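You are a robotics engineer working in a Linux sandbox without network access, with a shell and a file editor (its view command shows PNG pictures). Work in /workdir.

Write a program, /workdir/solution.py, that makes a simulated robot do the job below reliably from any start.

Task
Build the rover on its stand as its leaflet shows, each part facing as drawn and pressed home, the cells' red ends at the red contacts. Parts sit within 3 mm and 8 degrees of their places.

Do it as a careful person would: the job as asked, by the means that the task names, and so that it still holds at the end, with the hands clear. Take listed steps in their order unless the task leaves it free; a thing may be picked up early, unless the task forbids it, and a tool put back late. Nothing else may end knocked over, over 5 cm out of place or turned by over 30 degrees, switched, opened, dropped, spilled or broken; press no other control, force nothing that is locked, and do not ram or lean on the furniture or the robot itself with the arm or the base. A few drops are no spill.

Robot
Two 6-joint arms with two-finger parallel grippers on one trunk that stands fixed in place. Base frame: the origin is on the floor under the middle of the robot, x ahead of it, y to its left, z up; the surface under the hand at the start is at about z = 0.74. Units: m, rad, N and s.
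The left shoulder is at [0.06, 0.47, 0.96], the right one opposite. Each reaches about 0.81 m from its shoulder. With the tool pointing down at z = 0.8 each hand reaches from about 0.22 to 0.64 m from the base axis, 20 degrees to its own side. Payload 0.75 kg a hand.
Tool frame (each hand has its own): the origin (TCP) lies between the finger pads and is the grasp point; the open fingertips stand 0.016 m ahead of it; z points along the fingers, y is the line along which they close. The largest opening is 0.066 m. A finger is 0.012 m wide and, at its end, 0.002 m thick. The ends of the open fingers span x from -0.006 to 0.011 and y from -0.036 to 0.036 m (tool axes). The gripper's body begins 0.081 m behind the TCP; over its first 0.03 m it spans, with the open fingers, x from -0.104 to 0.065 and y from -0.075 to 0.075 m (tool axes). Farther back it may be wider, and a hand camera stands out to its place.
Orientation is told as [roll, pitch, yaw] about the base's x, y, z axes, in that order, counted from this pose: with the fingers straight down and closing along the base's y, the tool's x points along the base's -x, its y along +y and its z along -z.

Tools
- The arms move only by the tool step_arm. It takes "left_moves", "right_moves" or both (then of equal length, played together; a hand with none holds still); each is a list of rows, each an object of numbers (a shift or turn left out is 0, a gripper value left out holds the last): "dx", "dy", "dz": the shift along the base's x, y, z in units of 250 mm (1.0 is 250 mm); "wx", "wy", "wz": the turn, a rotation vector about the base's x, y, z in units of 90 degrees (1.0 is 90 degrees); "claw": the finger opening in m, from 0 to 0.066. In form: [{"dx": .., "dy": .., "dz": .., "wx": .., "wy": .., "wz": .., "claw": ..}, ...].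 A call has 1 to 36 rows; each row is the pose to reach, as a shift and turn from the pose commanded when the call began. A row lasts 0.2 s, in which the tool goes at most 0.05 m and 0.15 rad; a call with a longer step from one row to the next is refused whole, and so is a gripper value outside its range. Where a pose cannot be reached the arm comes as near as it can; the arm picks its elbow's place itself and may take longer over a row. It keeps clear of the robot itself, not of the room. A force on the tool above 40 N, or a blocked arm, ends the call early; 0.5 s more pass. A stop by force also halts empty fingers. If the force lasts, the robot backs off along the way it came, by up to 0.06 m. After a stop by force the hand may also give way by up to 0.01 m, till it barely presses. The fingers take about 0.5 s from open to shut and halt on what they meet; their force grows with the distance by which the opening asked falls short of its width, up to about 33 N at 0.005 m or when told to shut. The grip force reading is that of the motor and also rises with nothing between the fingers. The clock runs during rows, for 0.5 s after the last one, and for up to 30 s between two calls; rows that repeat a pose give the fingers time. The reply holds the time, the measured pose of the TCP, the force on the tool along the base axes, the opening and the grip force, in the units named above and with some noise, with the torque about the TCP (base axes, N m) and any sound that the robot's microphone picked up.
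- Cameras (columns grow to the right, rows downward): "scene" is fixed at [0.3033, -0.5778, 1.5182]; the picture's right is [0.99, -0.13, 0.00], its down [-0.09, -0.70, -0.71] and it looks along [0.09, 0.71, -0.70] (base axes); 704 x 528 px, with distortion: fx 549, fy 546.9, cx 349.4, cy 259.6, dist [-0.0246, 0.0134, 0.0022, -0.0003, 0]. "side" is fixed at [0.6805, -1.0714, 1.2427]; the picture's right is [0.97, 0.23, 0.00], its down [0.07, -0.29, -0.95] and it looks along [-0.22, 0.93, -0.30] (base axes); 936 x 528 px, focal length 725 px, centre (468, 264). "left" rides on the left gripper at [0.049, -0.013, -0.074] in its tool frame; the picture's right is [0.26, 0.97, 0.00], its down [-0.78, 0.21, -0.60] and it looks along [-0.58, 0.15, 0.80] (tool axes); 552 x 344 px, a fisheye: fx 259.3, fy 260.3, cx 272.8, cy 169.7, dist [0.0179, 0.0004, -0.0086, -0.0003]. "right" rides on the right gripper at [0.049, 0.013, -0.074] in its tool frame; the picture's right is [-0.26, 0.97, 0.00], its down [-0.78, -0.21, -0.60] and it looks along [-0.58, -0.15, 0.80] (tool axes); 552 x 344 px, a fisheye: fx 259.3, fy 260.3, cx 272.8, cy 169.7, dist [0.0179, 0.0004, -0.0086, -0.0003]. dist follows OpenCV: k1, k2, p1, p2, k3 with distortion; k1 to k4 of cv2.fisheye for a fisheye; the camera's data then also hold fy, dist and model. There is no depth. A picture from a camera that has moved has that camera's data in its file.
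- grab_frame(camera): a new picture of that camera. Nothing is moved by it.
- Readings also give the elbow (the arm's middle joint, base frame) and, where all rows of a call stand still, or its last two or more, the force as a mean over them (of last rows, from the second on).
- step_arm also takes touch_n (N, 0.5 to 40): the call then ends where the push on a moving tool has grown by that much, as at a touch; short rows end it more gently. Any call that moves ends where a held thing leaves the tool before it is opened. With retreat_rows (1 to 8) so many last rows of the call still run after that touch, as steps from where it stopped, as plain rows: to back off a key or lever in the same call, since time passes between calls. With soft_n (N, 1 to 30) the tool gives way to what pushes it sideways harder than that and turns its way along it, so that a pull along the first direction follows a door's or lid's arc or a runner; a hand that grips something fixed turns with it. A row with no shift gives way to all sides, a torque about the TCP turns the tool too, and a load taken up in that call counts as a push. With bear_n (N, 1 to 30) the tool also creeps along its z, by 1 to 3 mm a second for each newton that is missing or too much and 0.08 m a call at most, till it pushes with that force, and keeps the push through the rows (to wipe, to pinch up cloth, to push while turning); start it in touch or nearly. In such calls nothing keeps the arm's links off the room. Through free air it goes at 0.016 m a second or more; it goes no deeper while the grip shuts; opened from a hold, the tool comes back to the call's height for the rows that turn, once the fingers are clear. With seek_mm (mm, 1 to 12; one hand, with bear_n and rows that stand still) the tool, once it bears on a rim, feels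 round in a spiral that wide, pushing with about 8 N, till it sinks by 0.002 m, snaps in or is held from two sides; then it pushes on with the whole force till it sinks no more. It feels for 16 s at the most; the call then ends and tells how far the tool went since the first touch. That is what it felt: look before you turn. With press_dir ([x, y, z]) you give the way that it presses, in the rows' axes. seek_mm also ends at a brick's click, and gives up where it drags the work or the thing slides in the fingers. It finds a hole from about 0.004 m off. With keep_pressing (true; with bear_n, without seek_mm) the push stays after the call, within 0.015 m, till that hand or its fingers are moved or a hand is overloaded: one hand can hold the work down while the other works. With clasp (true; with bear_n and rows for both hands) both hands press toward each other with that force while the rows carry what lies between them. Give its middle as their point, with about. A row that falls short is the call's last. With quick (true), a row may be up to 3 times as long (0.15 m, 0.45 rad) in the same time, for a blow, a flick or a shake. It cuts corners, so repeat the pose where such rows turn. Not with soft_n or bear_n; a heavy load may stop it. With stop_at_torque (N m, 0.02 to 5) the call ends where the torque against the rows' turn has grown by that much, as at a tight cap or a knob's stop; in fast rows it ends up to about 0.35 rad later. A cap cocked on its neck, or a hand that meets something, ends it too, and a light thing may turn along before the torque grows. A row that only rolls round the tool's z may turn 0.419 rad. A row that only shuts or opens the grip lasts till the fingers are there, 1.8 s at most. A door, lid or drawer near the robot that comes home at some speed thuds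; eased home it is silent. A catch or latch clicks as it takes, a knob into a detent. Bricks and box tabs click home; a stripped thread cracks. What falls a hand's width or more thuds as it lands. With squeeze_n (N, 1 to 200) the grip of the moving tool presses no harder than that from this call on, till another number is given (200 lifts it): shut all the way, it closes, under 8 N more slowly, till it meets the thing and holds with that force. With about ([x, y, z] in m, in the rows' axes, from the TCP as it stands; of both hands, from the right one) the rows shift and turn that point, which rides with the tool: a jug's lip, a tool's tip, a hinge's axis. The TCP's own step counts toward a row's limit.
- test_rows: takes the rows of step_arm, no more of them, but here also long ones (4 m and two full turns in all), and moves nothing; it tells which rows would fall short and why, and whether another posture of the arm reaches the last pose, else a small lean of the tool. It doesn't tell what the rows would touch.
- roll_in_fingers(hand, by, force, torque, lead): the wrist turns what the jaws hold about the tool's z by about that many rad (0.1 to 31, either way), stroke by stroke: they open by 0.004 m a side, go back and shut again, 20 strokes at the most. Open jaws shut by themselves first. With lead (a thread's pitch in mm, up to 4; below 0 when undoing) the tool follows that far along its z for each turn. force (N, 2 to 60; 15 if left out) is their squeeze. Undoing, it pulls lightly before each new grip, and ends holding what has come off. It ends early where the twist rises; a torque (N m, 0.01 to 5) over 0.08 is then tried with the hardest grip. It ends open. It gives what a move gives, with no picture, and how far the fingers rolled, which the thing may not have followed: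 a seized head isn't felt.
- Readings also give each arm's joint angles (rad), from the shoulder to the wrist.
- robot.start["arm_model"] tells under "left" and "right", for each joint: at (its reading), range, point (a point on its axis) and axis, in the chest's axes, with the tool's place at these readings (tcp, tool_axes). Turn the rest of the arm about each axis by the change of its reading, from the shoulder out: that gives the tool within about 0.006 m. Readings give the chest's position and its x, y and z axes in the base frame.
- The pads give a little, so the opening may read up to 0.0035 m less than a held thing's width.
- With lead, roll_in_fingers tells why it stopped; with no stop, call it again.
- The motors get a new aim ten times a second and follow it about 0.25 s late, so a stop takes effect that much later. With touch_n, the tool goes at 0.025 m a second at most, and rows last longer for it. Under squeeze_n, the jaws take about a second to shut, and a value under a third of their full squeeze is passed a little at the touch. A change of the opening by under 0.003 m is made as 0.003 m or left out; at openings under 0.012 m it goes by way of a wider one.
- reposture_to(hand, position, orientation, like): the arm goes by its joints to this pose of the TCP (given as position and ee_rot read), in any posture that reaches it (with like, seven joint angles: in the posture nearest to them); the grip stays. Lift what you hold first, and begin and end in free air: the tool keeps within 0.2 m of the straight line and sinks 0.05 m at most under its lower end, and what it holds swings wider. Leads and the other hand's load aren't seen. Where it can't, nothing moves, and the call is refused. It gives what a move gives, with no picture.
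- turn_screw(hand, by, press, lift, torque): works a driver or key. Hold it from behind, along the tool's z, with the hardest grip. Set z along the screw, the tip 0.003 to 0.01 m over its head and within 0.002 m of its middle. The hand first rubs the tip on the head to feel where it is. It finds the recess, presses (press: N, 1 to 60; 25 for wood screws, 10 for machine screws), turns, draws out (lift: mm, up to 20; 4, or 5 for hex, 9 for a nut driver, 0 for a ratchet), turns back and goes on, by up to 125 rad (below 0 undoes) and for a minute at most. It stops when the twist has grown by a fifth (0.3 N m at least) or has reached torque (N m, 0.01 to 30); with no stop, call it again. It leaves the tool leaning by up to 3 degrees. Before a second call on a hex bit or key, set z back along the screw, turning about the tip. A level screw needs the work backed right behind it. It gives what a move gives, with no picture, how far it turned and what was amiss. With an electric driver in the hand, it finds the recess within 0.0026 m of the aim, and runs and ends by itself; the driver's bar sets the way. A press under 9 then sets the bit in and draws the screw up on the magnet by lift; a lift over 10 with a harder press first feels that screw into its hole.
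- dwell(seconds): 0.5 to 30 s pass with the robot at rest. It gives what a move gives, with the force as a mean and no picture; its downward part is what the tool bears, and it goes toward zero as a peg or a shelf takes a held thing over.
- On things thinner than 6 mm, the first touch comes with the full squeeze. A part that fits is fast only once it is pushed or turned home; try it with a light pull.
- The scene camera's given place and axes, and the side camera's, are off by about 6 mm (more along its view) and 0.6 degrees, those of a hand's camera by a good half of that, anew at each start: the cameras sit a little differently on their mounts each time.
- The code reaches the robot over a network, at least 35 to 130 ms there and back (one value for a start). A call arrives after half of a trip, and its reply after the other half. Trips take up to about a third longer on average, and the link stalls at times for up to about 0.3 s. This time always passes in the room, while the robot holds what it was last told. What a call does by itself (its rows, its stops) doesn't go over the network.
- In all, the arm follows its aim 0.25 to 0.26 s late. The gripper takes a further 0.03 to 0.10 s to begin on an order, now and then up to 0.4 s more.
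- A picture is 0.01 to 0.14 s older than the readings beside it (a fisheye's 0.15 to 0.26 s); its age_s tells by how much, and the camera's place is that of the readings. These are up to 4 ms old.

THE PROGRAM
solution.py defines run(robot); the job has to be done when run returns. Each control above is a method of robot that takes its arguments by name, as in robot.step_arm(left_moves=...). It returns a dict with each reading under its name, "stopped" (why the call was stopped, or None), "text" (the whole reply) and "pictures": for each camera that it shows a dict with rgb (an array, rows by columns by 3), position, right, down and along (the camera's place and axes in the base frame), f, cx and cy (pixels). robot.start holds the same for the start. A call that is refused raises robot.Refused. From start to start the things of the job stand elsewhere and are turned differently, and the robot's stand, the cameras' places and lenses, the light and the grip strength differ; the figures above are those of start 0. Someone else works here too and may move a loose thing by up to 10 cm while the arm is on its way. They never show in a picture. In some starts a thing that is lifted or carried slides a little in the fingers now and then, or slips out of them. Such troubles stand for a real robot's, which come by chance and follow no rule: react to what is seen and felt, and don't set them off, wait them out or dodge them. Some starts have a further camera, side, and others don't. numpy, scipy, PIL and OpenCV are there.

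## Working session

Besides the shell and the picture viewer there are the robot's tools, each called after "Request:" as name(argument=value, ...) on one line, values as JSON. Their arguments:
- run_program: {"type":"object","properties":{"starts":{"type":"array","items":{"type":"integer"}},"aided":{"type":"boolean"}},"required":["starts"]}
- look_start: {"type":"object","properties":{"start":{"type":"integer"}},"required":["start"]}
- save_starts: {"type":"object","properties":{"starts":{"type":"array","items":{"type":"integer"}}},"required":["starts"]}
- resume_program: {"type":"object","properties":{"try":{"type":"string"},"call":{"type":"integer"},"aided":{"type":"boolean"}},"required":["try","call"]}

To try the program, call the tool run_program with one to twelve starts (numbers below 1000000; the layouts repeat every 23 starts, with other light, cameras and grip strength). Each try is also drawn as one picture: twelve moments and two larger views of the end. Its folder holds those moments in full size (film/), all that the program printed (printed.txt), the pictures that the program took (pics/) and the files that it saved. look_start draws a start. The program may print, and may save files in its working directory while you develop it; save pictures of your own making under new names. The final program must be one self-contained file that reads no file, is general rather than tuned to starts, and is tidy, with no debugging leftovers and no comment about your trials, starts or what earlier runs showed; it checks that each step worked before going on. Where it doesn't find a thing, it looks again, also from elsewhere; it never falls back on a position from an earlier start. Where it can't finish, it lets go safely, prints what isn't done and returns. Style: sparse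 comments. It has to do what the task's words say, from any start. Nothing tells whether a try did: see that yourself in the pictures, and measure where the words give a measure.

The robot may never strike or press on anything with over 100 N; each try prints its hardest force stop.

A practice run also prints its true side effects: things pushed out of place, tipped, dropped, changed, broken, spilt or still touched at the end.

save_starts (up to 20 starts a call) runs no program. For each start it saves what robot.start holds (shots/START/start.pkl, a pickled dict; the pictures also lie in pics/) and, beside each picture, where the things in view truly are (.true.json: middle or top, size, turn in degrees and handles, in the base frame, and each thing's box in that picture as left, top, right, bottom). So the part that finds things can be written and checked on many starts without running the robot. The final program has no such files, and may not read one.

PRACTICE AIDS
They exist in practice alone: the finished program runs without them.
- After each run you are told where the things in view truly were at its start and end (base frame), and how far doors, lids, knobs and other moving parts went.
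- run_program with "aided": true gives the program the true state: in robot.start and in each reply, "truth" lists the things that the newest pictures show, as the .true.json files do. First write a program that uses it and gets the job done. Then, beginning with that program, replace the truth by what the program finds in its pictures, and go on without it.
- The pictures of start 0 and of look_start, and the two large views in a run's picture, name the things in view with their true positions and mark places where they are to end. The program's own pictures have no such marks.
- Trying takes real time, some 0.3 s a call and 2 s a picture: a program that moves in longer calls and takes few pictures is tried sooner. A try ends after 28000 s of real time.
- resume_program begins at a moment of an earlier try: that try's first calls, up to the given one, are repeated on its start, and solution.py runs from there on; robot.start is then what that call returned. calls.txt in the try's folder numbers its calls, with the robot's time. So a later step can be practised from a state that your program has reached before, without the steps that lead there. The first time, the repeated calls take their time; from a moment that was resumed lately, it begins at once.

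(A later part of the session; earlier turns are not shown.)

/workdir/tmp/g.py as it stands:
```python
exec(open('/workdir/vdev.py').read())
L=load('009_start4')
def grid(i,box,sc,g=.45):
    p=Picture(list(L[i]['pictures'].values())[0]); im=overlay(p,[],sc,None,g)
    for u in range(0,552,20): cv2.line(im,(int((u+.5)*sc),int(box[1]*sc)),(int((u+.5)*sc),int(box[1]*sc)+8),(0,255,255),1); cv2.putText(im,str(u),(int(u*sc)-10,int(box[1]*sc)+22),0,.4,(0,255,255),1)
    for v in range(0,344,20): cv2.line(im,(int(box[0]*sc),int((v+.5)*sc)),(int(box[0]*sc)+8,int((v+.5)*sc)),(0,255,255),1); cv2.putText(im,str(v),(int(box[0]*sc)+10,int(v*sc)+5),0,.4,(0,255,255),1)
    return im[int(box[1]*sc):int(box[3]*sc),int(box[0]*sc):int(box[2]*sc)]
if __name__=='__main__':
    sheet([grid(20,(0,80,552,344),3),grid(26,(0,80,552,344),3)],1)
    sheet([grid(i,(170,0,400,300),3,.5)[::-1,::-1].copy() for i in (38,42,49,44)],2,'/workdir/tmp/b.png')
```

```bash
cd /workdir && cat models_dev.py vdev.py
```

```text
COLOURS = dict(blue=(25,95,175), black=(28,28,30), white=(205,200,185), red=(200,40,35), yellow=(185,160,20), green=(20,130,70),
  lime=(70,170,80), orange=(230,135,20), copper=(150,80,25), pink=(230,80,135), teal=(25,170,160), silver=(190,188,180), grey=(112,114,122),
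  mat=(118,120,130), wood=(215,180,125), blind=(20,20,20))
COLOUR_NAMES = list(COLOURS)
COLOUR_RGB = np.array(list(COLOURS.values())+[(118,120,130)], float)
def _tone(rgb):
    x=rgb/np.array([118,120,130.]); m=x.mean(-1); return np.stack([np.log(m+.12),(x[...,0]-x[...,1])/(m+.25),((x[...,0]+x[...,1])/2-x[...,2])/(m+.25)],-1)
TONE_MEANS=_tone(COLOUR_RGB); TONE_SCALES=[]
for _m in TONE_MEANS:
    _C=np.diag([.35**2,.1**2,.12**2]); _C[1:,1:]+=np.outer(_m[1:],_m[1:])*.25**2; TONE_SCALES.append(np.linalg.cholesky(np.linalg.inv(_C)))
TONE_SCALES=np.array(TONE_SCALES)
import os
if os.path.exists('/workdir/tones.pkl'):
    for _k,(_m,_C) in pickle.load(open('/workdir/tones.pkl','rb')).items(): TONE_MEANS[COLOUR_NAMES.index(_k)]=_m; TONE_SCALES[COLOUR_NAMES.index(_k)]=np.linalg.cholesky(np.linalg.inv(_C))
PS=dict(L=110,W=41,Z=57,TH=3,pf=-30.4,pr=45.1,py=22,pR=3,ps=83,pin=1.3,pz=89,lx=-58,ly=30.5,lR=6.3,lr=3.8,lz=65.3,mx=-55,mw=8.8,ml=7.3,mz=70.4,mt=2,
 rx=-81,rw=3.6,rl=7.3,rz=71.6,rt=2,bx=-104.3,bw=5.1,bl=17.5,bz=65.2,bt=2,sx=87,sR=11,sr=7.3,sz=78,af=-44.4,ar=59,az=43.3,aR=4.5,ac=46,aS=2.7,at=57,ay=61,
 h1=-9.6,h2=24.1,hw=12.3,hl=36.6,hz=58.5,fx=63.9,fy=-29,fw=3.3,fl=10.2,fz=63.9,ft=2,tw=6,ty=34.2,tt=1,tz=74,pw=5,pl=6,pyy=-27,cx=10.5,cw=1,cy=21,cl=3,cz=66,
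 y0=-56.3,y1=-20.2,yy=37.7,yz=31,y2=35,y3=71,s0=-80.5,s1=97.3,sy=40,st=3,
 k0=-138.3,k1=-54.9,k2=119.2,k3=204.6,kt=3,cellx=-115,celly=160,wx=93,wy=171)
def span(c,x0,x1,y0,y1,z0,z1,**k): return box(c,((x0+x1)/2,(y0+y1)/2),(abs(x1-x0)/2,abs(y1-y0)/2),(z0,z1),**k)
def station(P):
    g=type('P',(),P); Z=g.Z
    S=[box('blue',(0,0),(g.L,g.W),(Z-g.TH,Z),corner=1.0)]
    for x in (g.pf,g.pr):
        for y in (-g.py,g.py): S+=[rod('white',(x,y),[(g.pR,Z),(g.pR,g.ps)]),rod('white',(x,y),[(g.pin,g.ps),(g.pin,g.pz-2),(.5,g.pz)])]
    for y in (-g.ly,g.ly): S.append(rod('black',(g.lx,y),[(g.lR,Z),(g.lR,g.lz)],g.lr))
    S+=[box('black',(g.mx,0),(g.mw,g.ml),(Z,g.mz),g.mt),box('black',(g.rx,0),(g.rw,g.rl),(Z,g.rz),g.rt),box('black',(g.bx,0),(g.bw,g.bl),(Z,g.bz),g.bt),
        box('black',(g.fx,g.fy),(g.fw,g.fl),(Z,g.fz),g.ft),rod('black',(g.sx,0),[(g.sR,Z),(g.sR,g.sz)],g.sr)]
    for x in (g.h1,g.h2):
        S+=[box('black',(x,0),(g.hw,g.hl),(Z,g.hz)),box('black',(x,g.ty),(g.tw,g.tt),(g.hz,g.tz)),box('red',(x,-g.ty),(g.tw,g.tt),(g.hz,g.tz)),box('red',(x,g.pyy),(g.pw,g.pl),(g.hz,g.hz+.3))]
        S+=[box('black',(x+a*g.cx,b*g.cy),(g.cw,g.cl),(g.hz,g.cz)) for a in(-1,1) for b in(-1,1)]
    for s in (-1,1):
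        S+=[span('yellow',g.y0,g.y1,s*g.yy,s*18,g.yz,Z-g.TH),span('yellow',g.y2,g.y3,s*g.yy,s*18,g.yz,Z-g.TH)]
        for x in (g.af,g.ar): S+=[rod('white',(x,g.az),[(g.aR,s*g.yy),(g.aR,s*g.ac)],axis='y'),rod('white',(x,g.az),[(g.aS,s*g.ac),(g.aS,s*g.at),(1.2,s*g.ay)],axis='y')]
    S+=[span('white',g.s0,g.s1,-g.sy,g.sy,0,g.st),span('white',g.k0,g.k1,g.k2,g.k3,0,g.kt)]
    for x in (g.cellx,g.cellx+40):
        S+=[rod('red',(x,13),[(9,g.celly-32.5),(9,g.celly-20)],axis='y'),rod('lime',(x,13),[(9,g.celly-20),(9,g.celly+32.5)],axis='y')]
    for k in range(4):
        y=g.wy+46*k; S+=[rod('black',(g.wx,31),[(26,y-9),(27,y-7),(27,y+7),(26,y+9)],20,axis='y'),rod('yellow',(g.wx,31),[(20,y-8),(20,y+8)],2.5,axis='y')]
    return S

PF=dict(tx0=-3.05,tx1=6.7,ty=-.05,tt=2.2,kx=17.7,ki=6.2,ko=25,bx0=-28.5,bi=7.3,bo=27.1,bx1=18.2,ci=7.5,co=26.6,cx=16.8,cz=-49.2,cr=9.55,cs=9.7)
def finger(P):
    g=type('P',(),P)
    blade=np.array([(x,y,16) for x in (g.tx0,g.tx1) for y in (g.ty,g.ty+g.tt)]+[(g.kx,g.ki,-36),(g.kx,g.ko,-36),(-19,g.ko,-36),(g.bx0,g.bi,-57),(g.bx0,g.bo,-57),(g.bx1,g.bi,-57),(g.bx1,g.bo,-57)],float)
    ring=circle(10)/10*(g.cr,g.cs)+(g.cx,g.cz)
    return [('black',blade,None),('black',loft([(ring,g.ci),(ring,g.co)],(0,0),'y'),None),span('black',-20,g.bx1,g.bi+.7,g.bo,-81,-57)]
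def fingers(P,gap):
    return [(c,(o+(0,gap/2,0))*(1,s,1),None) for s in (1,-1) for c,o,_ in finger(P)]
import pickle,json,time,sys
exec(open('/workdir/src/a_geom.py').read()); exec(open('/workdir/models_dev.py').read()); exec(open('/workdir/src/c_vis.py').read())
np.set_printoptions(precision=2,suppress=True,linewidth=160)
def load(run): return pickle.load(open(f'/workdir/runs/{run}/log.pkl','rb'))
def overlay(p,outlines,sc=3,box=None,g=.6):
    im=cv2.resize((255*(p.rgb/255.)**g).astype(np.uint8),None,fx=sc,fy=sc,interpolation=cv2.INTER_CUBIC)
    for o in outlines:
        w=getattr(o,'weights',np.ones(len(o.pixels)))
        for (u,v),a in zip(o.pixels,w): cv2.circle(im,(int(((u+.5)*sc-.5)*16),int(((v+.5)*sc-.5)*16)),14,(0,255,0) if a>.4 else (255,0,255),-1,cv2.LINE_AA,4)
    if box is not None: im=im[int(box[1]*sc):int(box[3]*sc),int(box[0]*sc):int(box[2]*sc)]
    return im
def sheet(ims,nc,out='/workdir/tmp/a.png'):
    H=max(i.shape[0] for i in ims); W=max(i.shape[1] for i in ims)
    ims=[np.pad(i,((0,H-i.shape[0]),(0,W-i.shape[1]),(0,0))) for i in ims]
    while len(ims)%nc: ims.append(ims[0]*0)
    cv2.imwrite(out,np.vstack([np.hstack(ims[i:i+nc]) for i in range(0,len(ims),nc)])[...,::-1])

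R0=np.diag([-1.,1,-1])
def tool(e,h): return pose(np.array(e[h+'_position'])*1000,Rotation.from_euler('xyz',e[h+'_ee_rot']).as_matrix()@R0)
def last(L,i):
    while 'left_position' not in L[i]: i-=1
    return L[i]
def triang(obs):
    A=np.zeros((3,3));b=np.zeros(3)
    for o,v in obs: M=np.eye(3)-np.outer(v,v); A+=M; b+=M@o
    X=np.linalg.solve(A,b); return X,max(np.linalg.norm(np.cross(X-o,v)) for o,v in obs)
def grid(p,box,sc,g=.55,outlines=[],step=20):
    im=overlay(p,outlines,sc,box,g).copy()
    for u in range(0,1000,step):
        x=int((u+.5-box[0])*sc); cv2.line(im,(x,0),(x,8),(0,255,255),1); cv2.putText(im,str(u),(x-10,22),0,.4,(0,255,255),1)
    for v in range(0,600,step):
        y=int((v+.5-box[1])*sc); cv2.line(im,(0,y),(8,y),(0,255,255),1); cv2.putText(im,str(v),(10,y+5),0,.4,(0,255,255),1)
    return im

def verts(solids): return np.vstack([p for _,o,h in solids for p in (o,h) if p is not None])
def ba(P,free,views,poses,prior,widths=(4,2,2),psig=2.0,intr=False,gap=2.0,verbose=True):
    """views: dict(pic,build,group,others,key); poses: group->T (modified); prior: 6x6 on each pose"""
    G=list(poses); P0=dict(P); A0=dict(poses); n=len(free); ni=0
    cams=sorted({v.get('cam','') for v in views}) if intr else []; ni=5*len(cams)
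    N=n+ni+6*len(G); I0=np.zeros(ni)
    for width in widths:
        cache={}; lines=[]
        for v in views:
            b=v['build']
            if b not in cache:
                so=b(P); V=verts(so); dV=np.array([(verts(b({**P,k:P[k]+1e-4}))-V)*1e4 for k in free]).reshape(n,len(V),3); cache[b]=(Shape(so,.7),dV)
            S,dV=cache[b]; T=poses[v['group']]; p=v['pic']
            o=Outline(p,S,T,v.get('others',[]),gap); v['o']=o
            if not len(o.index): continue
            o.match(width)
            if v.get('sil'): o.scores*=(o.sides[:,0]!=o.sides[:,1])[:,None]*(o.scores>.3)
            now,J=o.linear(T)
            e=S.ends[o.index]; sh=S.share[o.index]; dX=(dV[:,e[:,0]]*(1-sh)+dV[:,e[:,1]]*sh)@T[:3,:3].T
            Jp=(dX*J[None,:,:3]).sum(2).T; cols=list(range(n))
            if intr:
                d=(o.pixels-p.centre); r2=((d/p.focal)**2).sum(1); rad=(d*o.across).sum(1)
                Jp=np.c_[Jp,o.across,o.across*d/260,rad*r2/260]; c=n+5*cams.index(v['cam']); cols+=list(range(c,c+5))
            g=n+ni+6*G.index(v['group']); lines.append((o,now,np.c_[Jp,J],np.array(cols+list(range(g,g+6)))))
        Pi=np.zeros((N,N)); held=np.zeros(N); Pi[:n,:n]=np.eye(n)/psig**2; held[:n]=[P0[k]-P[k] for k in free]; Pi[n:n+ni,n:n+ni]=np.eye(ni)/4; held[n:n+ni]=-I0
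        for i,g in enumerate(G): s=slice(n+ni+6*i,n+ni+6*i+6); Pi[s,s]=prior; held[s]=between(poses[g],A0[g])
        x=np.zeros(N)
        for sigma in np.geomspace(width*.6,max(width*.15,.4),8):
            H=Pi.copy(); b=Pi@(held-x)
            for o,now,J,c in lines:
                w,r=o.assign(now+J@x[c],sigma); w=w/(1+sigma**2); H[np.ix_(c,c)]+=(J.T*w)@J; b[c]+=J.T@(w*r)
            x=x+np.linalg.solve(H,b)
        for i,k in enumerate(free): P[k]=P[k]+x[i]
        for i,g in enumerate(G): poses[g]=nudged(poses[g],x[n+ni+6*i:n+ni+6*i+6])
        I0+=x[n:n+ni]
        for v in views:
            if intr: c=n+5*cams.index(v['cam']); p=v['pic']; p.centre=p.centre+x[c:c+2]; p.focal=p.focal*(1+x[c+2:c+4]/260); p.dist=p.dist+np.eye(len(p.dist))[0]*x[c+4]/260
        for o,now,J,c in lines: o.weights,o.residuals=o.assign(now+J@x[c],.7)
    w=np.concatenate([l[0].weights for l in lines]); r=np.concatenate([l[0].residuals for l in lines]); sd=np.sqrt(np.diag(np.linalg.inv(H)))
    if verbose:
        print('w %.2f rms %.2f'%(w.mean(),np.sqrt((w*r*r).sum()/w.sum())),I0)
        print(','.join(f'{k}={P[k]:.2f}' for k in free)); print('weak:',[k for k,s in zip(free,sd) if s>.25])

exec(open('/workdir/src/b_kin.py').read())
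SIDE={'left':-1,'right':1}; CH={h:Chain(s,[60,-470*s,960]) for h,s in SIDE.items()}
_F={}
def blind(gap,c='blind'):
    k=(round(gap),c)
    if k not in _F: _F[k]=Shape([(c,o,None) for _,o,_ in fingers(PF,k[0] if k[0]>0 else -2.4)],1 if c=='black' else 5)
    return _F[k]
def fit_mount(L,h,idx=None):
    idx=idx or [i for i,e in enumerate(L) if h in e['pictures']][:4]; V=[]
    for i in idx:
        p=Picture(L[i]['pictures'][h]); p.T=nominal_mount(SIDE[h]); g=last(L,i)[h+'_finger_gap']*1000; V.append(dict(pic=p,build=lambda P,g=g:fingers(P,g),group=0,sil=1))
    pp={0:pose()}; ba(dict(PF),[],V,pp,belief(3,.3),(30,16,8,4,2),verbose=False,gap=4)
    return inv(pp[0])@nominal_mount(SIDE[h])
```

```bash
cd /workdir && cat dev.py body.py lib.py; cat tmp/s4.py tmp/s3.py tmp/top2.py tmp/crops.py; head -c 3000 tmp/tr.txt
```

```text
import numpy as np, pickle, time
from scipy.spatial.transform import Rotation as Rot
R0=np.diag([-1.,1,-1])
def rpy(r): return Rot.from_euler('xyz',r).as_matrix()@R0
def to_rpy(R): return Rot.from_matrix(R@R0).as_euler('xyz')
def ori(yaw=0,pitch=0,roll=0):
    return Rot.from_euler('xyz',np.radians([roll,pitch,yaw])).as_matrix()@R0
class Rig:
    def __init__(s,robot):
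        s.r=robot; s.last=robot.start; s.log=[]
        s.cmd={h:s.pose(h) for h in('left','right')}
    def pose(s,h): return np.array(s.last[h+'_position']),rpy(s.last[h+'_ee_rot'])
    def note(s,tag,d,show=True):
        if 'left_position' in d: s.last=d
        e={k:v for k,v in d.items() if k!='pictures'}; e['pictures']=dict(d.get('pictures') or {}) if tag.startswith('pic') else {}
        e['tag']=tag; e['cmd']={h:(c[0].copy(),c[1].copy()) for h,c in s.cmd.items()}; s.log.append(e)
        return d
    def move(s,h,p=None,R=None,claw=None,v=0.04,w=0.12,hold=0,**kw):
        p0,Ra=s.cmd[h]; p=p0 if p is None else np.array(p,float); R=Ra if R is None else R
        rv=Rot.from_matrix(R@Ra.T).as_rotvec(); n=max(1,int(np.ceil(max(np.linalg.norm(p-p0)/v,np.linalg.norm(rv)/w))))
        rows=[]
        for i in list(range(1,n+1))+[n]*hold:
            d=(p-p0)*i/n/0.25; a=rv*i/n/(np.pi/2)
            row=dict(dx=d[0],dy=d[1],dz=d[2],wx=a[0],wy=a[1],wz=a[2])
            if claw is not None: row['claw']=claw
            rows.append({k:float(x) for k,x in row.items()})
        t=time.time()
        d=s.r.step_arm(**{h+'_moves':rows},**kw); s.cmd[h]=(p,R); s.note('move '+h,d)
        q,Q=s.pose(h)
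        print(h,'move',np.round(p,4),'err',np.round((q-p)*1e3,1),np.round(np.degrees(Rot.from_matrix(Q@R.T).as_rotvec()),1),'F',d[h+'_ft_force'],'stop',d['stopped'],'t',d['t'],'real %.1f'%(time.time()-t),list(d['pictures'].keys()) if d.get('pictures') is not None else None)
        return d
    def go(s,h,p,R,claw=None,hold=1,**kw):
        qa=ik(h,*s.cmd[h],True); qb=ik(h,p,R)
        if qb is None: print('unreachable',p); return None
        return s.goq(h,qa,qb,claw,hold,**kw)
    def goq(s,h,qa,qb,claw=None,hold=1,**kw):
        n=1
        while True:
            P=[fk(h,qa+(qb-qa)*i/n) for i in range(n+1)]
            if all(np.linalg.norm(b[0]-a[0])<.04 and Rot.from_matrix(b[1]@a[1].T).magnitude()<.13 for a,b in zip(P,P[1:])) and np.abs(qb-qa).max()/n<0.2: break
            n+=1
        P=P[1:]+[P[-1]]*hold
        while P:
            C,P=P[:18],P[18:]; p0,Ra=s.cmd[h]; rows=[]
            for p,R in C:
                d=(p-p0)/.25; a=Rot.from_matrix(R@Ra.T).as_rotvec()/(np.pi/2)
                row=dict(dx=d[0],dy=d[1],dz=d[2],wx=a[0],wy=a[1],wz=a[2])
                if claw is not None: row['claw']=claw
                rows.append({k:float(x) for k,x in row.items()})
            d=s.r.step_arm(**{h+'_moves':rows},**kw); s.cmd[h]=C[-1]; s.note('move '+h,d)
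            x=[l for l in d['text'].split('\n') if 'reach' in l]
            if x or d['stopped']: print('!!',x,d['stopped']); s.cmd[h]=s.pose(h); break
        return d
    def q(s,h): return np.delete(s.last[h+'_joint angles'],2)
    def pic(s,c,tag=''):
        t=time.time(); d=s.r.grab_frame(camera=c); s.note('pic '+c+' '+tag,d); return d['pictures'][c]
    def save(s,f): pickle.dump(s.log,open(f,'wb'))
SGN={'left':-1,'right':1}
SH={'left':np.array([.06,.47,.96]),'right':np.array([.06,-.47,.96])}
def Rz(a): c,s=np.cos(a),np.sin(a); return np.array([[c,-s,0],[s,c,0],[0,0,1.]])
def Ry(a): c,s=np.cos(a),np.sin(a); return np.array([[c,0,s],[0,1.,0],[-s,0,c]])
def Rx(a): c,s=np.cos(a),np.sin(a); return np.array([[1.,0,0],[0,c,-s],[0,s,c]])
def fk(h,q):
    s=SGN[h]; A=Rz(s*q[0])@Ry(q[1]); B=A@Ry(q[2]); R=B@Rz(s*q[3])@Ry(q[4])@Rz(s*q[5])
    return SH[h]+A@[.0596,0,.3]+B[:,2]*.3+R[:,2]*.1997,R
def ik(h,p,R,force=False):
    s=SGN[h]; w=np.array(p)-R[:,2]*.1997-SH[h]; d=np.linalg.norm(w); L=np.hypot(.0596,.3); o=np.arctan2(.0596,.3)
    if d>0.600 and not force: return None
    e=np.arccos(min(1,(d*d-L*L-.09)/(.6*L))); q0=np.arctan2(w[1],w[0])
    q1=np.arctan2(np.hypot(w[0],w[1]),w[2])-np.arctan2(.3*np.sin(e),L+.3*np.cos(e))-o; q2=e+o
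    M=(Rz(q0)@Ry(q1+q2)).T@R; q4=np.arccos(M[2,2]); q3=np.arctan2(M[1,2],M[0,2]); q5=np.arctan2(M[2,1],-M[2,0])
    q=np.array([s*q0,q1,q2,s*q3,q4,s*q5])
    if not force and (q1>1.2 or q4>2.17 or q4<.15 or abs(q3)>2.2 or abs(q5)>3): return None
    return q
CAMP={'left':np.array([.049,-.013,-.074]),'right':np.array([.049,.013,-.074])}

def aim(h,X,dist,yaw,pitch,roll=0):
    R=ori(yaw,pitch,roll); v=np.array([-.12,0.03 if h=='left' else -.03,1.]); v=R@v/np.linalg.norm(v)
    return np.array(X)-v*dist-R@CAMP[h],R
def run(robot):
    g=Rig(robot)
    g.go('left',[0.33,0.30,1.0],ori(-40)); g.go('right',[0.33,-0.30,1.0],ori(40))
    for h,s in (('right',1),('left',-1)):
        p=np.array([0.50,-0.42*s,0.86]); g.go(h,p,ori(10*s,-10))
        for c in (.066,.05,.035,.02,.01,0,.066):
            g.move(h,claw=c,hold=3); g.pic(h,f'gap {c}')
        g.go(h,[0.33,-0.30*s,1.0],ori(40*s))
    # look at the right gripper from the left one
    P=np.array([0.33,-0.05,0.93]); Rr=ori(90,-20)
    g.go('right',P,Rr,claw=.03)
    Rl=ori(-90,-75); X=P+Rr@[0,0,-.04]
    v=Rl@np.array([-.4,0.1,.9]); pl=X-v*.19-Rl@CAMP['left']
    print(pl,ik('left',pl,Rl))
    g.go('left',pl,Rl,claw=.066)
    for a in (0,45,90,135,-45,-90,-135):
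        g.go('right',P,Rr@Rz(np.radians(a)),hold=3); g.pic('left',f'grip {a}')
    g.go('right',P,Rr); g.go('left',[0.33,0.30,1.0],ori(-40))
    # hysteresis of each joint
    h='right'; p=np.array([0.42,-0.07,0.92]); R=ori(45,-25); g.go(h,p,R,hold=3); q0=ik(h,p,R)
    steps=np.cumsum([.002]*12+[-.002]*24+[.002]*12)
    for grp in ([0,2,5],[1,3,4]):
        for a in steps:
            q=q0.copy(); q[grp]+=a*np.array([1,1,1,2,2,2])[grp]; g.goq(h,q,q,hold=1); g.log[-1]['tag']='hys'
    for k in range(4): g.note('dwell',robot.dwell(seconds=2))
    g.save('log.pkl')
import numpy as np, cv2, json, pickle
from scipy.spatial.transform import Rotation as Rot
def cam_R(p): return np.array([p['right'],p['down'],p['along']],float).T
def project(p,X):
    X=np.atleast_2d(X); c=(X-np.array(p['position']))@cam_R(p)
    fx=p['f']; fy=p.get('fy',fx); m=p.get('model'); d=p.get('dist',[0]*5)
    if m=='fisheye':
        r=np.hypot(c[:,0],c[:,1]); th=np.arctan2(r,c[:,2]); t2=th*th
        td=th*(1+t2*(d[0]+t2*(d[1]+t2*(d[2]+t2*d[3])))); s=td/np.maximum(r,1e-12)
        x=c[:,0]*s; y=c[:,1]*s
    else:
        x=c[:,0]/c[:,2]; y=c[:,1]/c[:,2]; r2=x*x+y*y; k=1+r2*(d[0]+r2*(d[1]+r2*d[4]))
        x,y=x*k+2*d[2]*x*y+d[3]*(r2+2*x*x), y*k+d[2]*(r2+2*y*y)+2*d[3]*x*y
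    return np.c_[fx*x+p['cx'],fy*y+p['cy']]
def rays(p,uv):
    uv=np.atleast_2d(np.array(uv,float)); fx=p['f']; fy=p.get('fy',fx); m=p.get('model'); d=p.get('dist',[0]*5)
    x=(uv[:,0]-p['cx'])/fx; y=(uv[:,1]-p['cy'])/fy
    if m=='fisheye':
        td=np.hypot(x,y); th=td.copy()
        for _ in range(12):
            t2=th*th; th=td/(1+t2*(d[0]+t2*(d[1]+t2*(d[2]+t2*d[3]))))
        s=np.sin(th)/np.maximum(td,1e-12); v=np.c_[x*s,y*s,np.cos(th)]
    else:
        x0,y0=x.copy(),y.copy()
        for _ in range(10):
            r2=x*x+y*y; k=1+r2*(d[0]+r2*(d[1]+r2*d[4]))
            x,y=(x0-2*d[2]*x*y-d[3]*(r2+2*x*x))/k,(y0-d[2]*(r2+2*y*y)-2*d[3]*x*y)/k
        v=np.c_[x,y,np.ones_like(x)]; v/=np.linalg.norm(v,axis=1)[:,None]
    return v@cam_R(p).T
def onplane(p,uv,z):
    v=rays(p,uv); o=np.array(p['position']); return o+v*((z-o[2])/v[:,2])[:,None]
def start(s): return pickle.load(open(f'/workdir/shots/{s}/start.pkl','rb'))
def triang(obs):
    A=np.zeros((3,3));b=np.zeros(3)
    for p,uv in obs:
        v=rays(p,uv)[0]; M=np.eye(3)-np.outer(v,v); A+=M; b+=M@np.array(p['position'])
    return np.linalg.solve(A,b)
__name__='x'; exec(open('/workdir/tmp/s3.py').read())
def feats(ch,q,prevq):
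    upper,fore,wrist,R,elbow,centre=ch.links(q); J=ch.jacobian(q); T=ch.forward(q); p=T[:3,3]; tau=grav(ch,q); z=np.zeros(3)
    F={}
    F['off']=J*3*DEG
    F['base']=np.c_[np.r_[np.eye(3),np.zeros((3,3))]*2,np.array([np.r_[np.cross(e,p-ch.shoulder),e] for e in (EX,EY)]).T*.3*DEG]
    F['len']=np.array([np.r_[v,z] for v in (upper[:,2],fore[:,2])]).T*2
    F['tool']=np.c_[np.r_[R,np.zeros((3,3))]*2,np.r_[np.zeros((3,2)),R[:,:2]]*.5*DEG]
    F['flex']=(J*tau)[:,1:]*np.array([.2,.5,2,2,5])*DEG
    F['back']=(J*np.tanh(tau/[1,1,1,.05,.05,.01]))[:,3:]*.5*DEG
    F['dir']=(J*np.sign(q-prevq))*.3*DEG
    F['scale']=J*(q-[.9,.7,1.2,0,1.1,0])*.01
    F['ecc']=np.c_[J*np.sin(q),J*np.cos(q)]*.5*DEG
    return F
W=np.array([1,1,1,200,200,200.])/.5
for h,(M,done) in out.items():
    D=[]
    for i,(q,Tt) in done.items():
        j=i-2
        while 'left_position' not in L[j]: j-=1
        T0=CH[h].forward(q); r=between(T0,Tt)
        D.append([q,Tt,np.delete(L[j][h+'_joint angles'],2)])
    J=np.vstack([CH[h].jacobian(q)*W[:,None] for q,_,_ in D]); dq=np.linalg.lstsq(J,np.concatenate([between(CH[h].forward(q),Tt)*W for q,Tt,_ in D]),rcond=None)[0]
    Fs=[feats(CH[h],q+dq,pq+dq) for q,_,pq in D]; Y=np.array([between(CH[h].forward(q+dq),Tt)*W for q,Tt,_ in D])
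    for ks in (['off'],['off','base'],['off','flex'],['off','back'],['off','dir'],['off','tool'],['off','len'],['off','scale'],['off','ecc'],['off','flex','back'],['off','flex','back','base','len','tool'],['off','flex','back','base','len','tool','dir'],list(Fs[0])):
        X=np.array([np.hstack([F[k] for k in ks])*W[:,None] for F in Fs]); n=X.shape[2]; E=[]
        for i in range(len(D)):
            m=np.arange(len(D))!=i; A=X[m].reshape(-1,n); x=np.linalg.solve(A.T@A+np.eye(n),A.T@Y[m].ravel()); E.append((Y[i]-X[i]@x)/W*[1,1,1,57,57,57])
        print(h,ks,np.sqrt(np.mean(np.square(E),0)))
    o=0
    for k in ks: m=Fs[0][k].shape[1]; print('  ',k,x[o:o+m]); o+=m
exec(open('/workdir/vdev.py').read())
L=load('007_start4'); out=pickle.load(open('tmp/s2.pkl','rb'))
def grav(ch,q):
    upper,fore,wrist,R,elbow,centre=ch.links(q); J=ch.jacobian(q); tcp=centre+R[:,2]*HAND_LENGTH; tau=np.zeros(6)
    for m,X,n in ((.8,ch.shoulder+upper@[20,0,206],2),(.75,elbow+fore[:,2]*190,3),(.12,centre+R[:,2]*45,5),(.6,tcp+R@[-24,0,-90],6)):
        F=np.array([0,0,-9.81*m]); tau[:n]+=(J.T@np.r_[F,np.cross(X-tcp,F)])[:n]/1000
    return tau
if __name__=='__main__':
  for h,(M,done) in out.items():
    rows=[]
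    for i,(q,Tt) in done.items():
        qt=CH[h].solve(Tt)[0]; qr=np.delete(last(L,i)[h+'_joint angles'],2)
        rows.append(np.r_[i,(qt-q)/DEG,grav(CH[h],q)[1:],(qr-q)*1000])
    rows=np.array(rows); print(rows[np.argsort(rows[:,11])])
exec(open('/workdir/vdev.py').read())
PS.update(dict(W=41.37,TH=2.8,pf=-30.7,pr=44.9,py=21.9,ps=83.9,lx=-58.55,ly=30.75,lR=6.8,lz=65.8,mx=-55.55,sx=86.6,sz=79.9))
S=Shape(station(PS))
def centre(s):
    T=json.load(open(f'shots/{s}/pics/000_scene.true.json'))['things']+json.load(open(f'shots/{s}/pics/000_side.true.json'))['things']
    w=[t['centre'] for t in T if t['name']=='rover wheel']; w=min(w,key=lambda c:c[1])
    return np.array([w[0]*1000-93,w[1]*1000-172,740])
def scene(s):
    d=pickle.load(open(f'shots/{s}/start.pkl','rb')); p=Picture(d['pictures']['scene']); p.T=shifted(p.T,-centre(s))
    T,info,os=fit_edges(S,pose(),[(p,[])],belief(10,.6),(12,6,3,2),gap=2); p.T=inv(T)@p.T
    return p,os[0].weights.mean()
def top(p,z=0,res=1,x0=-250,x1=500,y0=-650,y1=480):
    X,Y=np.meshgrid(np.arange(x1,x0,-res),np.arange(y1,y0,-res),indexing='ij')
    uv=p.project(np.c_[X.ravel(),Y.ravel(),np.full(X.size,z)]).astype(np.float32).reshape(*X.shape,2)
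    im=cv2.remap(p.rgb,uv[...,0],uv[...,1],cv2.INTER_CUBIC)
    for x in range(-200,500,100):
        for y in range(-600,480,100): cv2.drawMarker(im,(int((y1-y)/res),int((x1-x)/res)),(255,0,255),0,6)
    return im
if __name__=='__main__':
    ims=[top(scene(s)[0],z=2) for s in range(23)]; print([centre(s)[:2].tolist() for s in range(23)])
    med=np.median(np.array(ims),0).astype(np.uint8)
    sheet([cv2.resize(med,None,fx=1.6,fy=1.6)],1)
    sheet([cv2.resize(i,None,fx=.4,fy=.4,interpolation=cv2.INTER_AREA) for i in ims],4,'tmp/b.png')
import sys; sys.path.insert(0,'/workdir')
from lib import *
import glob
def crops(runs,pat,sc=3,W=150,H=130):
    ims=[]
    for r in runs:
        L=pickle.load(open(f'/workdir/runs/{r}/log.pkl','rb'))
        for i,e in enumerate(L):
            if e['pictures'] and pat in e['tag']:
                p=list(e['pictures'].values())[0]
                T=[t for t in e['truth'] if t['name'] in e['tag']]
                if not T: continue
                uv=project(p,[t['centre'] for t in T]); uv=uv[np.argmin(np.linalg.norm(uv-[272,110],axis=1))]
                x0=int(np.clip(uv[0]-W/2,0,552-W)); y0=int(np.clip(uv[1]-H/2,0,344-H))
                im=(255*(p['rgb'][y0:y0+H,x0:x0+W]/255.)**.7).astype(np.uint8)[::-1,::-1]
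                im=cv2.resize(im,None,fx=sc,fy=sc,interpolation=cv2.INTER_CUBIC); cv2.putText(im,f'{r[:3]}:{i}',(5,20),0,.7,(255,255,0),2); ims.append(im)
    return ims
def sheet(ims,nc,out):
    while len(ims)%nc: ims.append(ims[0]*0)
    cv2.imwrite(out,np.vstack([np.hstack(ims[i:i+nc]) for i in range(0,len(ims),nc)])[...,::-1])
if __name__=='__main__':
    runs=[g.split('/')[-1] for g in sorted(glob.glob('/workdir/runs/00[89]*')+glob.glob('/workdir/runs/010*'))]
    W=int(sys.argv[1]); ims=[]
    for pat in sys.argv[3:]: ims+=crops(runs,pat,450/W if W>120 else 320/W,W,int(W*.85))
    sheet(ims,4 if W>120 else 6,sys.argv[2])
0 16 [0.4422, 0.3693, 1.0222] [0.2887, 0.0044, 1.0217] [ 0.3033 -0.5778  1.5182] ['right_joint angles', 'right_elbow', 'chest position', 'chest axes', 'pictures', 'arm_model'] [-0.0, 0.0001, 0.9599] [0.06, 0.47, 0.0]
1 16 [0.3239, 0.1403, 0.9911] [0.3242, -0.1383, 0.9914] [0.4323 0.6416 1.4846] ['right_joint angles', 'right_elbow', 'chest position', 'chest axes', 'pictures', 'arm_model'] [0.0, -0.0001, 0.96] [0.06, 0.47, 0.0]
2 16 [0.3133, 0.1634, 1.0485] [0.2782, -0.0768, 1.0614] [0.24   0.6736 1.4858] ['right_joint angles', 'right_elbow', 'chest position', 'chest axes', 'pictures', 'arm_model'] [0.0, -0.0001, 0.9599] [0.06, 0.47, 0.0]
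3 16 [0.3741, 0.1836, 0.991] [0.2737, -0.0908, 1.0631] [0.8408 0.355  1.6108] ['right_joint angles', 'right_elbow', 'chest position', 'chest axes', 'pictures', 'arm_model'] [0.0001, -0.0002, 0.96] [0.06, 0.47, 0.0]
4 16 [0.3467, 0.0605, 0.9903] [0.3041, -0.1798, 1.0815] [ 0.6739 -0.0569  1.7869] ['right_joint angles', 'right_elbow', 'chest position', 'chest axes', 'pictures', 'arm_model'] [-0.0001, 0.0, 0.9599] [0.06, 0.47, 0.0]
5 16 [0.397, 0.3275, 1.0577] [0.3496, -0.0432, 1.012] [-0.011   0.3903  1.5759] ['right_joint angles', 'right_elbow', 'chest position', 'chest axes', 'pictures', 'arm_model'] [-0.0, 0.0001, 0.96] [0.06, 0.47, 0.0]
6 16 [0.3448, 0.0739, 0.9905] [0.3589, -0.2135, 1.0584] [ 0.6704 -0.1891  1.8155] ['right_joint angles', 'right_elbow', 'chest position', 'chest axes', 'pictures', 'arm_model'] [0.0001, 0.0002, 0.9602] [0.06, 0.47, 0.0]
7 16 [0.3285, 0.1298, 0.9913] [0.326, -0.1345, 1.0535] [ 0.7801 -0.5335  1.6041] ['right_joint angles', 'right_elbow', 'chest position', 'chest axes', 'pictures', 'arm_model'] [0.0, -0.0, 0.9601] [0.06, 0.47, 0.0]
8 16 [0.3574, 0.2161, 1.0453] [0.3317, -0.1201, 0.9911] [0.1996 0.2016 1.816 ] ['right_joint angles', 'right_elbow', 'chest position', 'chest axes', 'pictures', 'arm_model'] [0.0001, -0.0001, 0.9598] [0.06, 0.47, 0.0]
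9 16 [0.3207, 0.1488, 1.0642] [0.3332, -0.1148, 0.9917] [ 0.168  -0.7052  1.3871] ['right_joint angles', 'right_elbow', 'chest position', 'chest axes', 'pictures', 'arm_model'] [0.0002, -0.0, 0.96] [0.06, 0.47, 0.0]
10 16 [0.3199, 0.1497, 1.0618] [0.3264, -0.1346, 1.0312] [0.6462 0.5461 1.6415] ['right_joint angles', 'right_elbow', 'chest position', 'chest axes', 'pictures', 'arm_model'] [-0.0, -0.0, 0.96] [0.06, 0.47, 0.0]
11 16 [0.3363, 0.1058, 1.0156] [0.3653, -0.2011, 1.0257] [0.8663 0.1269 1.6664] ['right_joint angles', 'right_elbow', 'chest position', 'chest axes', 'pictures', 'arm_model'] [-0.0, 0.0001, 0.9601] [0.06, 0.47, 0.0]
12 16 [0.3592, 0.4338, 1.0915] [0.3526, 0.0019, 0.9924] [ 0.6463 -0.5114  1.4956] ['right_joint angles', 'right_elbow', 'chest position', 'chest axes', 'pictures', 'arm_model'] [-0.0, -0.0002, 0.9602] [0.06, 0.47, 0.0]
13 16 [0.3396, 0.2425, 1.0418] [0.348, -0.0558, 1.0283] [ 0.8246 -0.5057  1.5079] ['right_joint angles', 'right_elbow', 'chest position', 'chest axes', 'pictures', 'arm_model'] [-0.0002, -0.000
```

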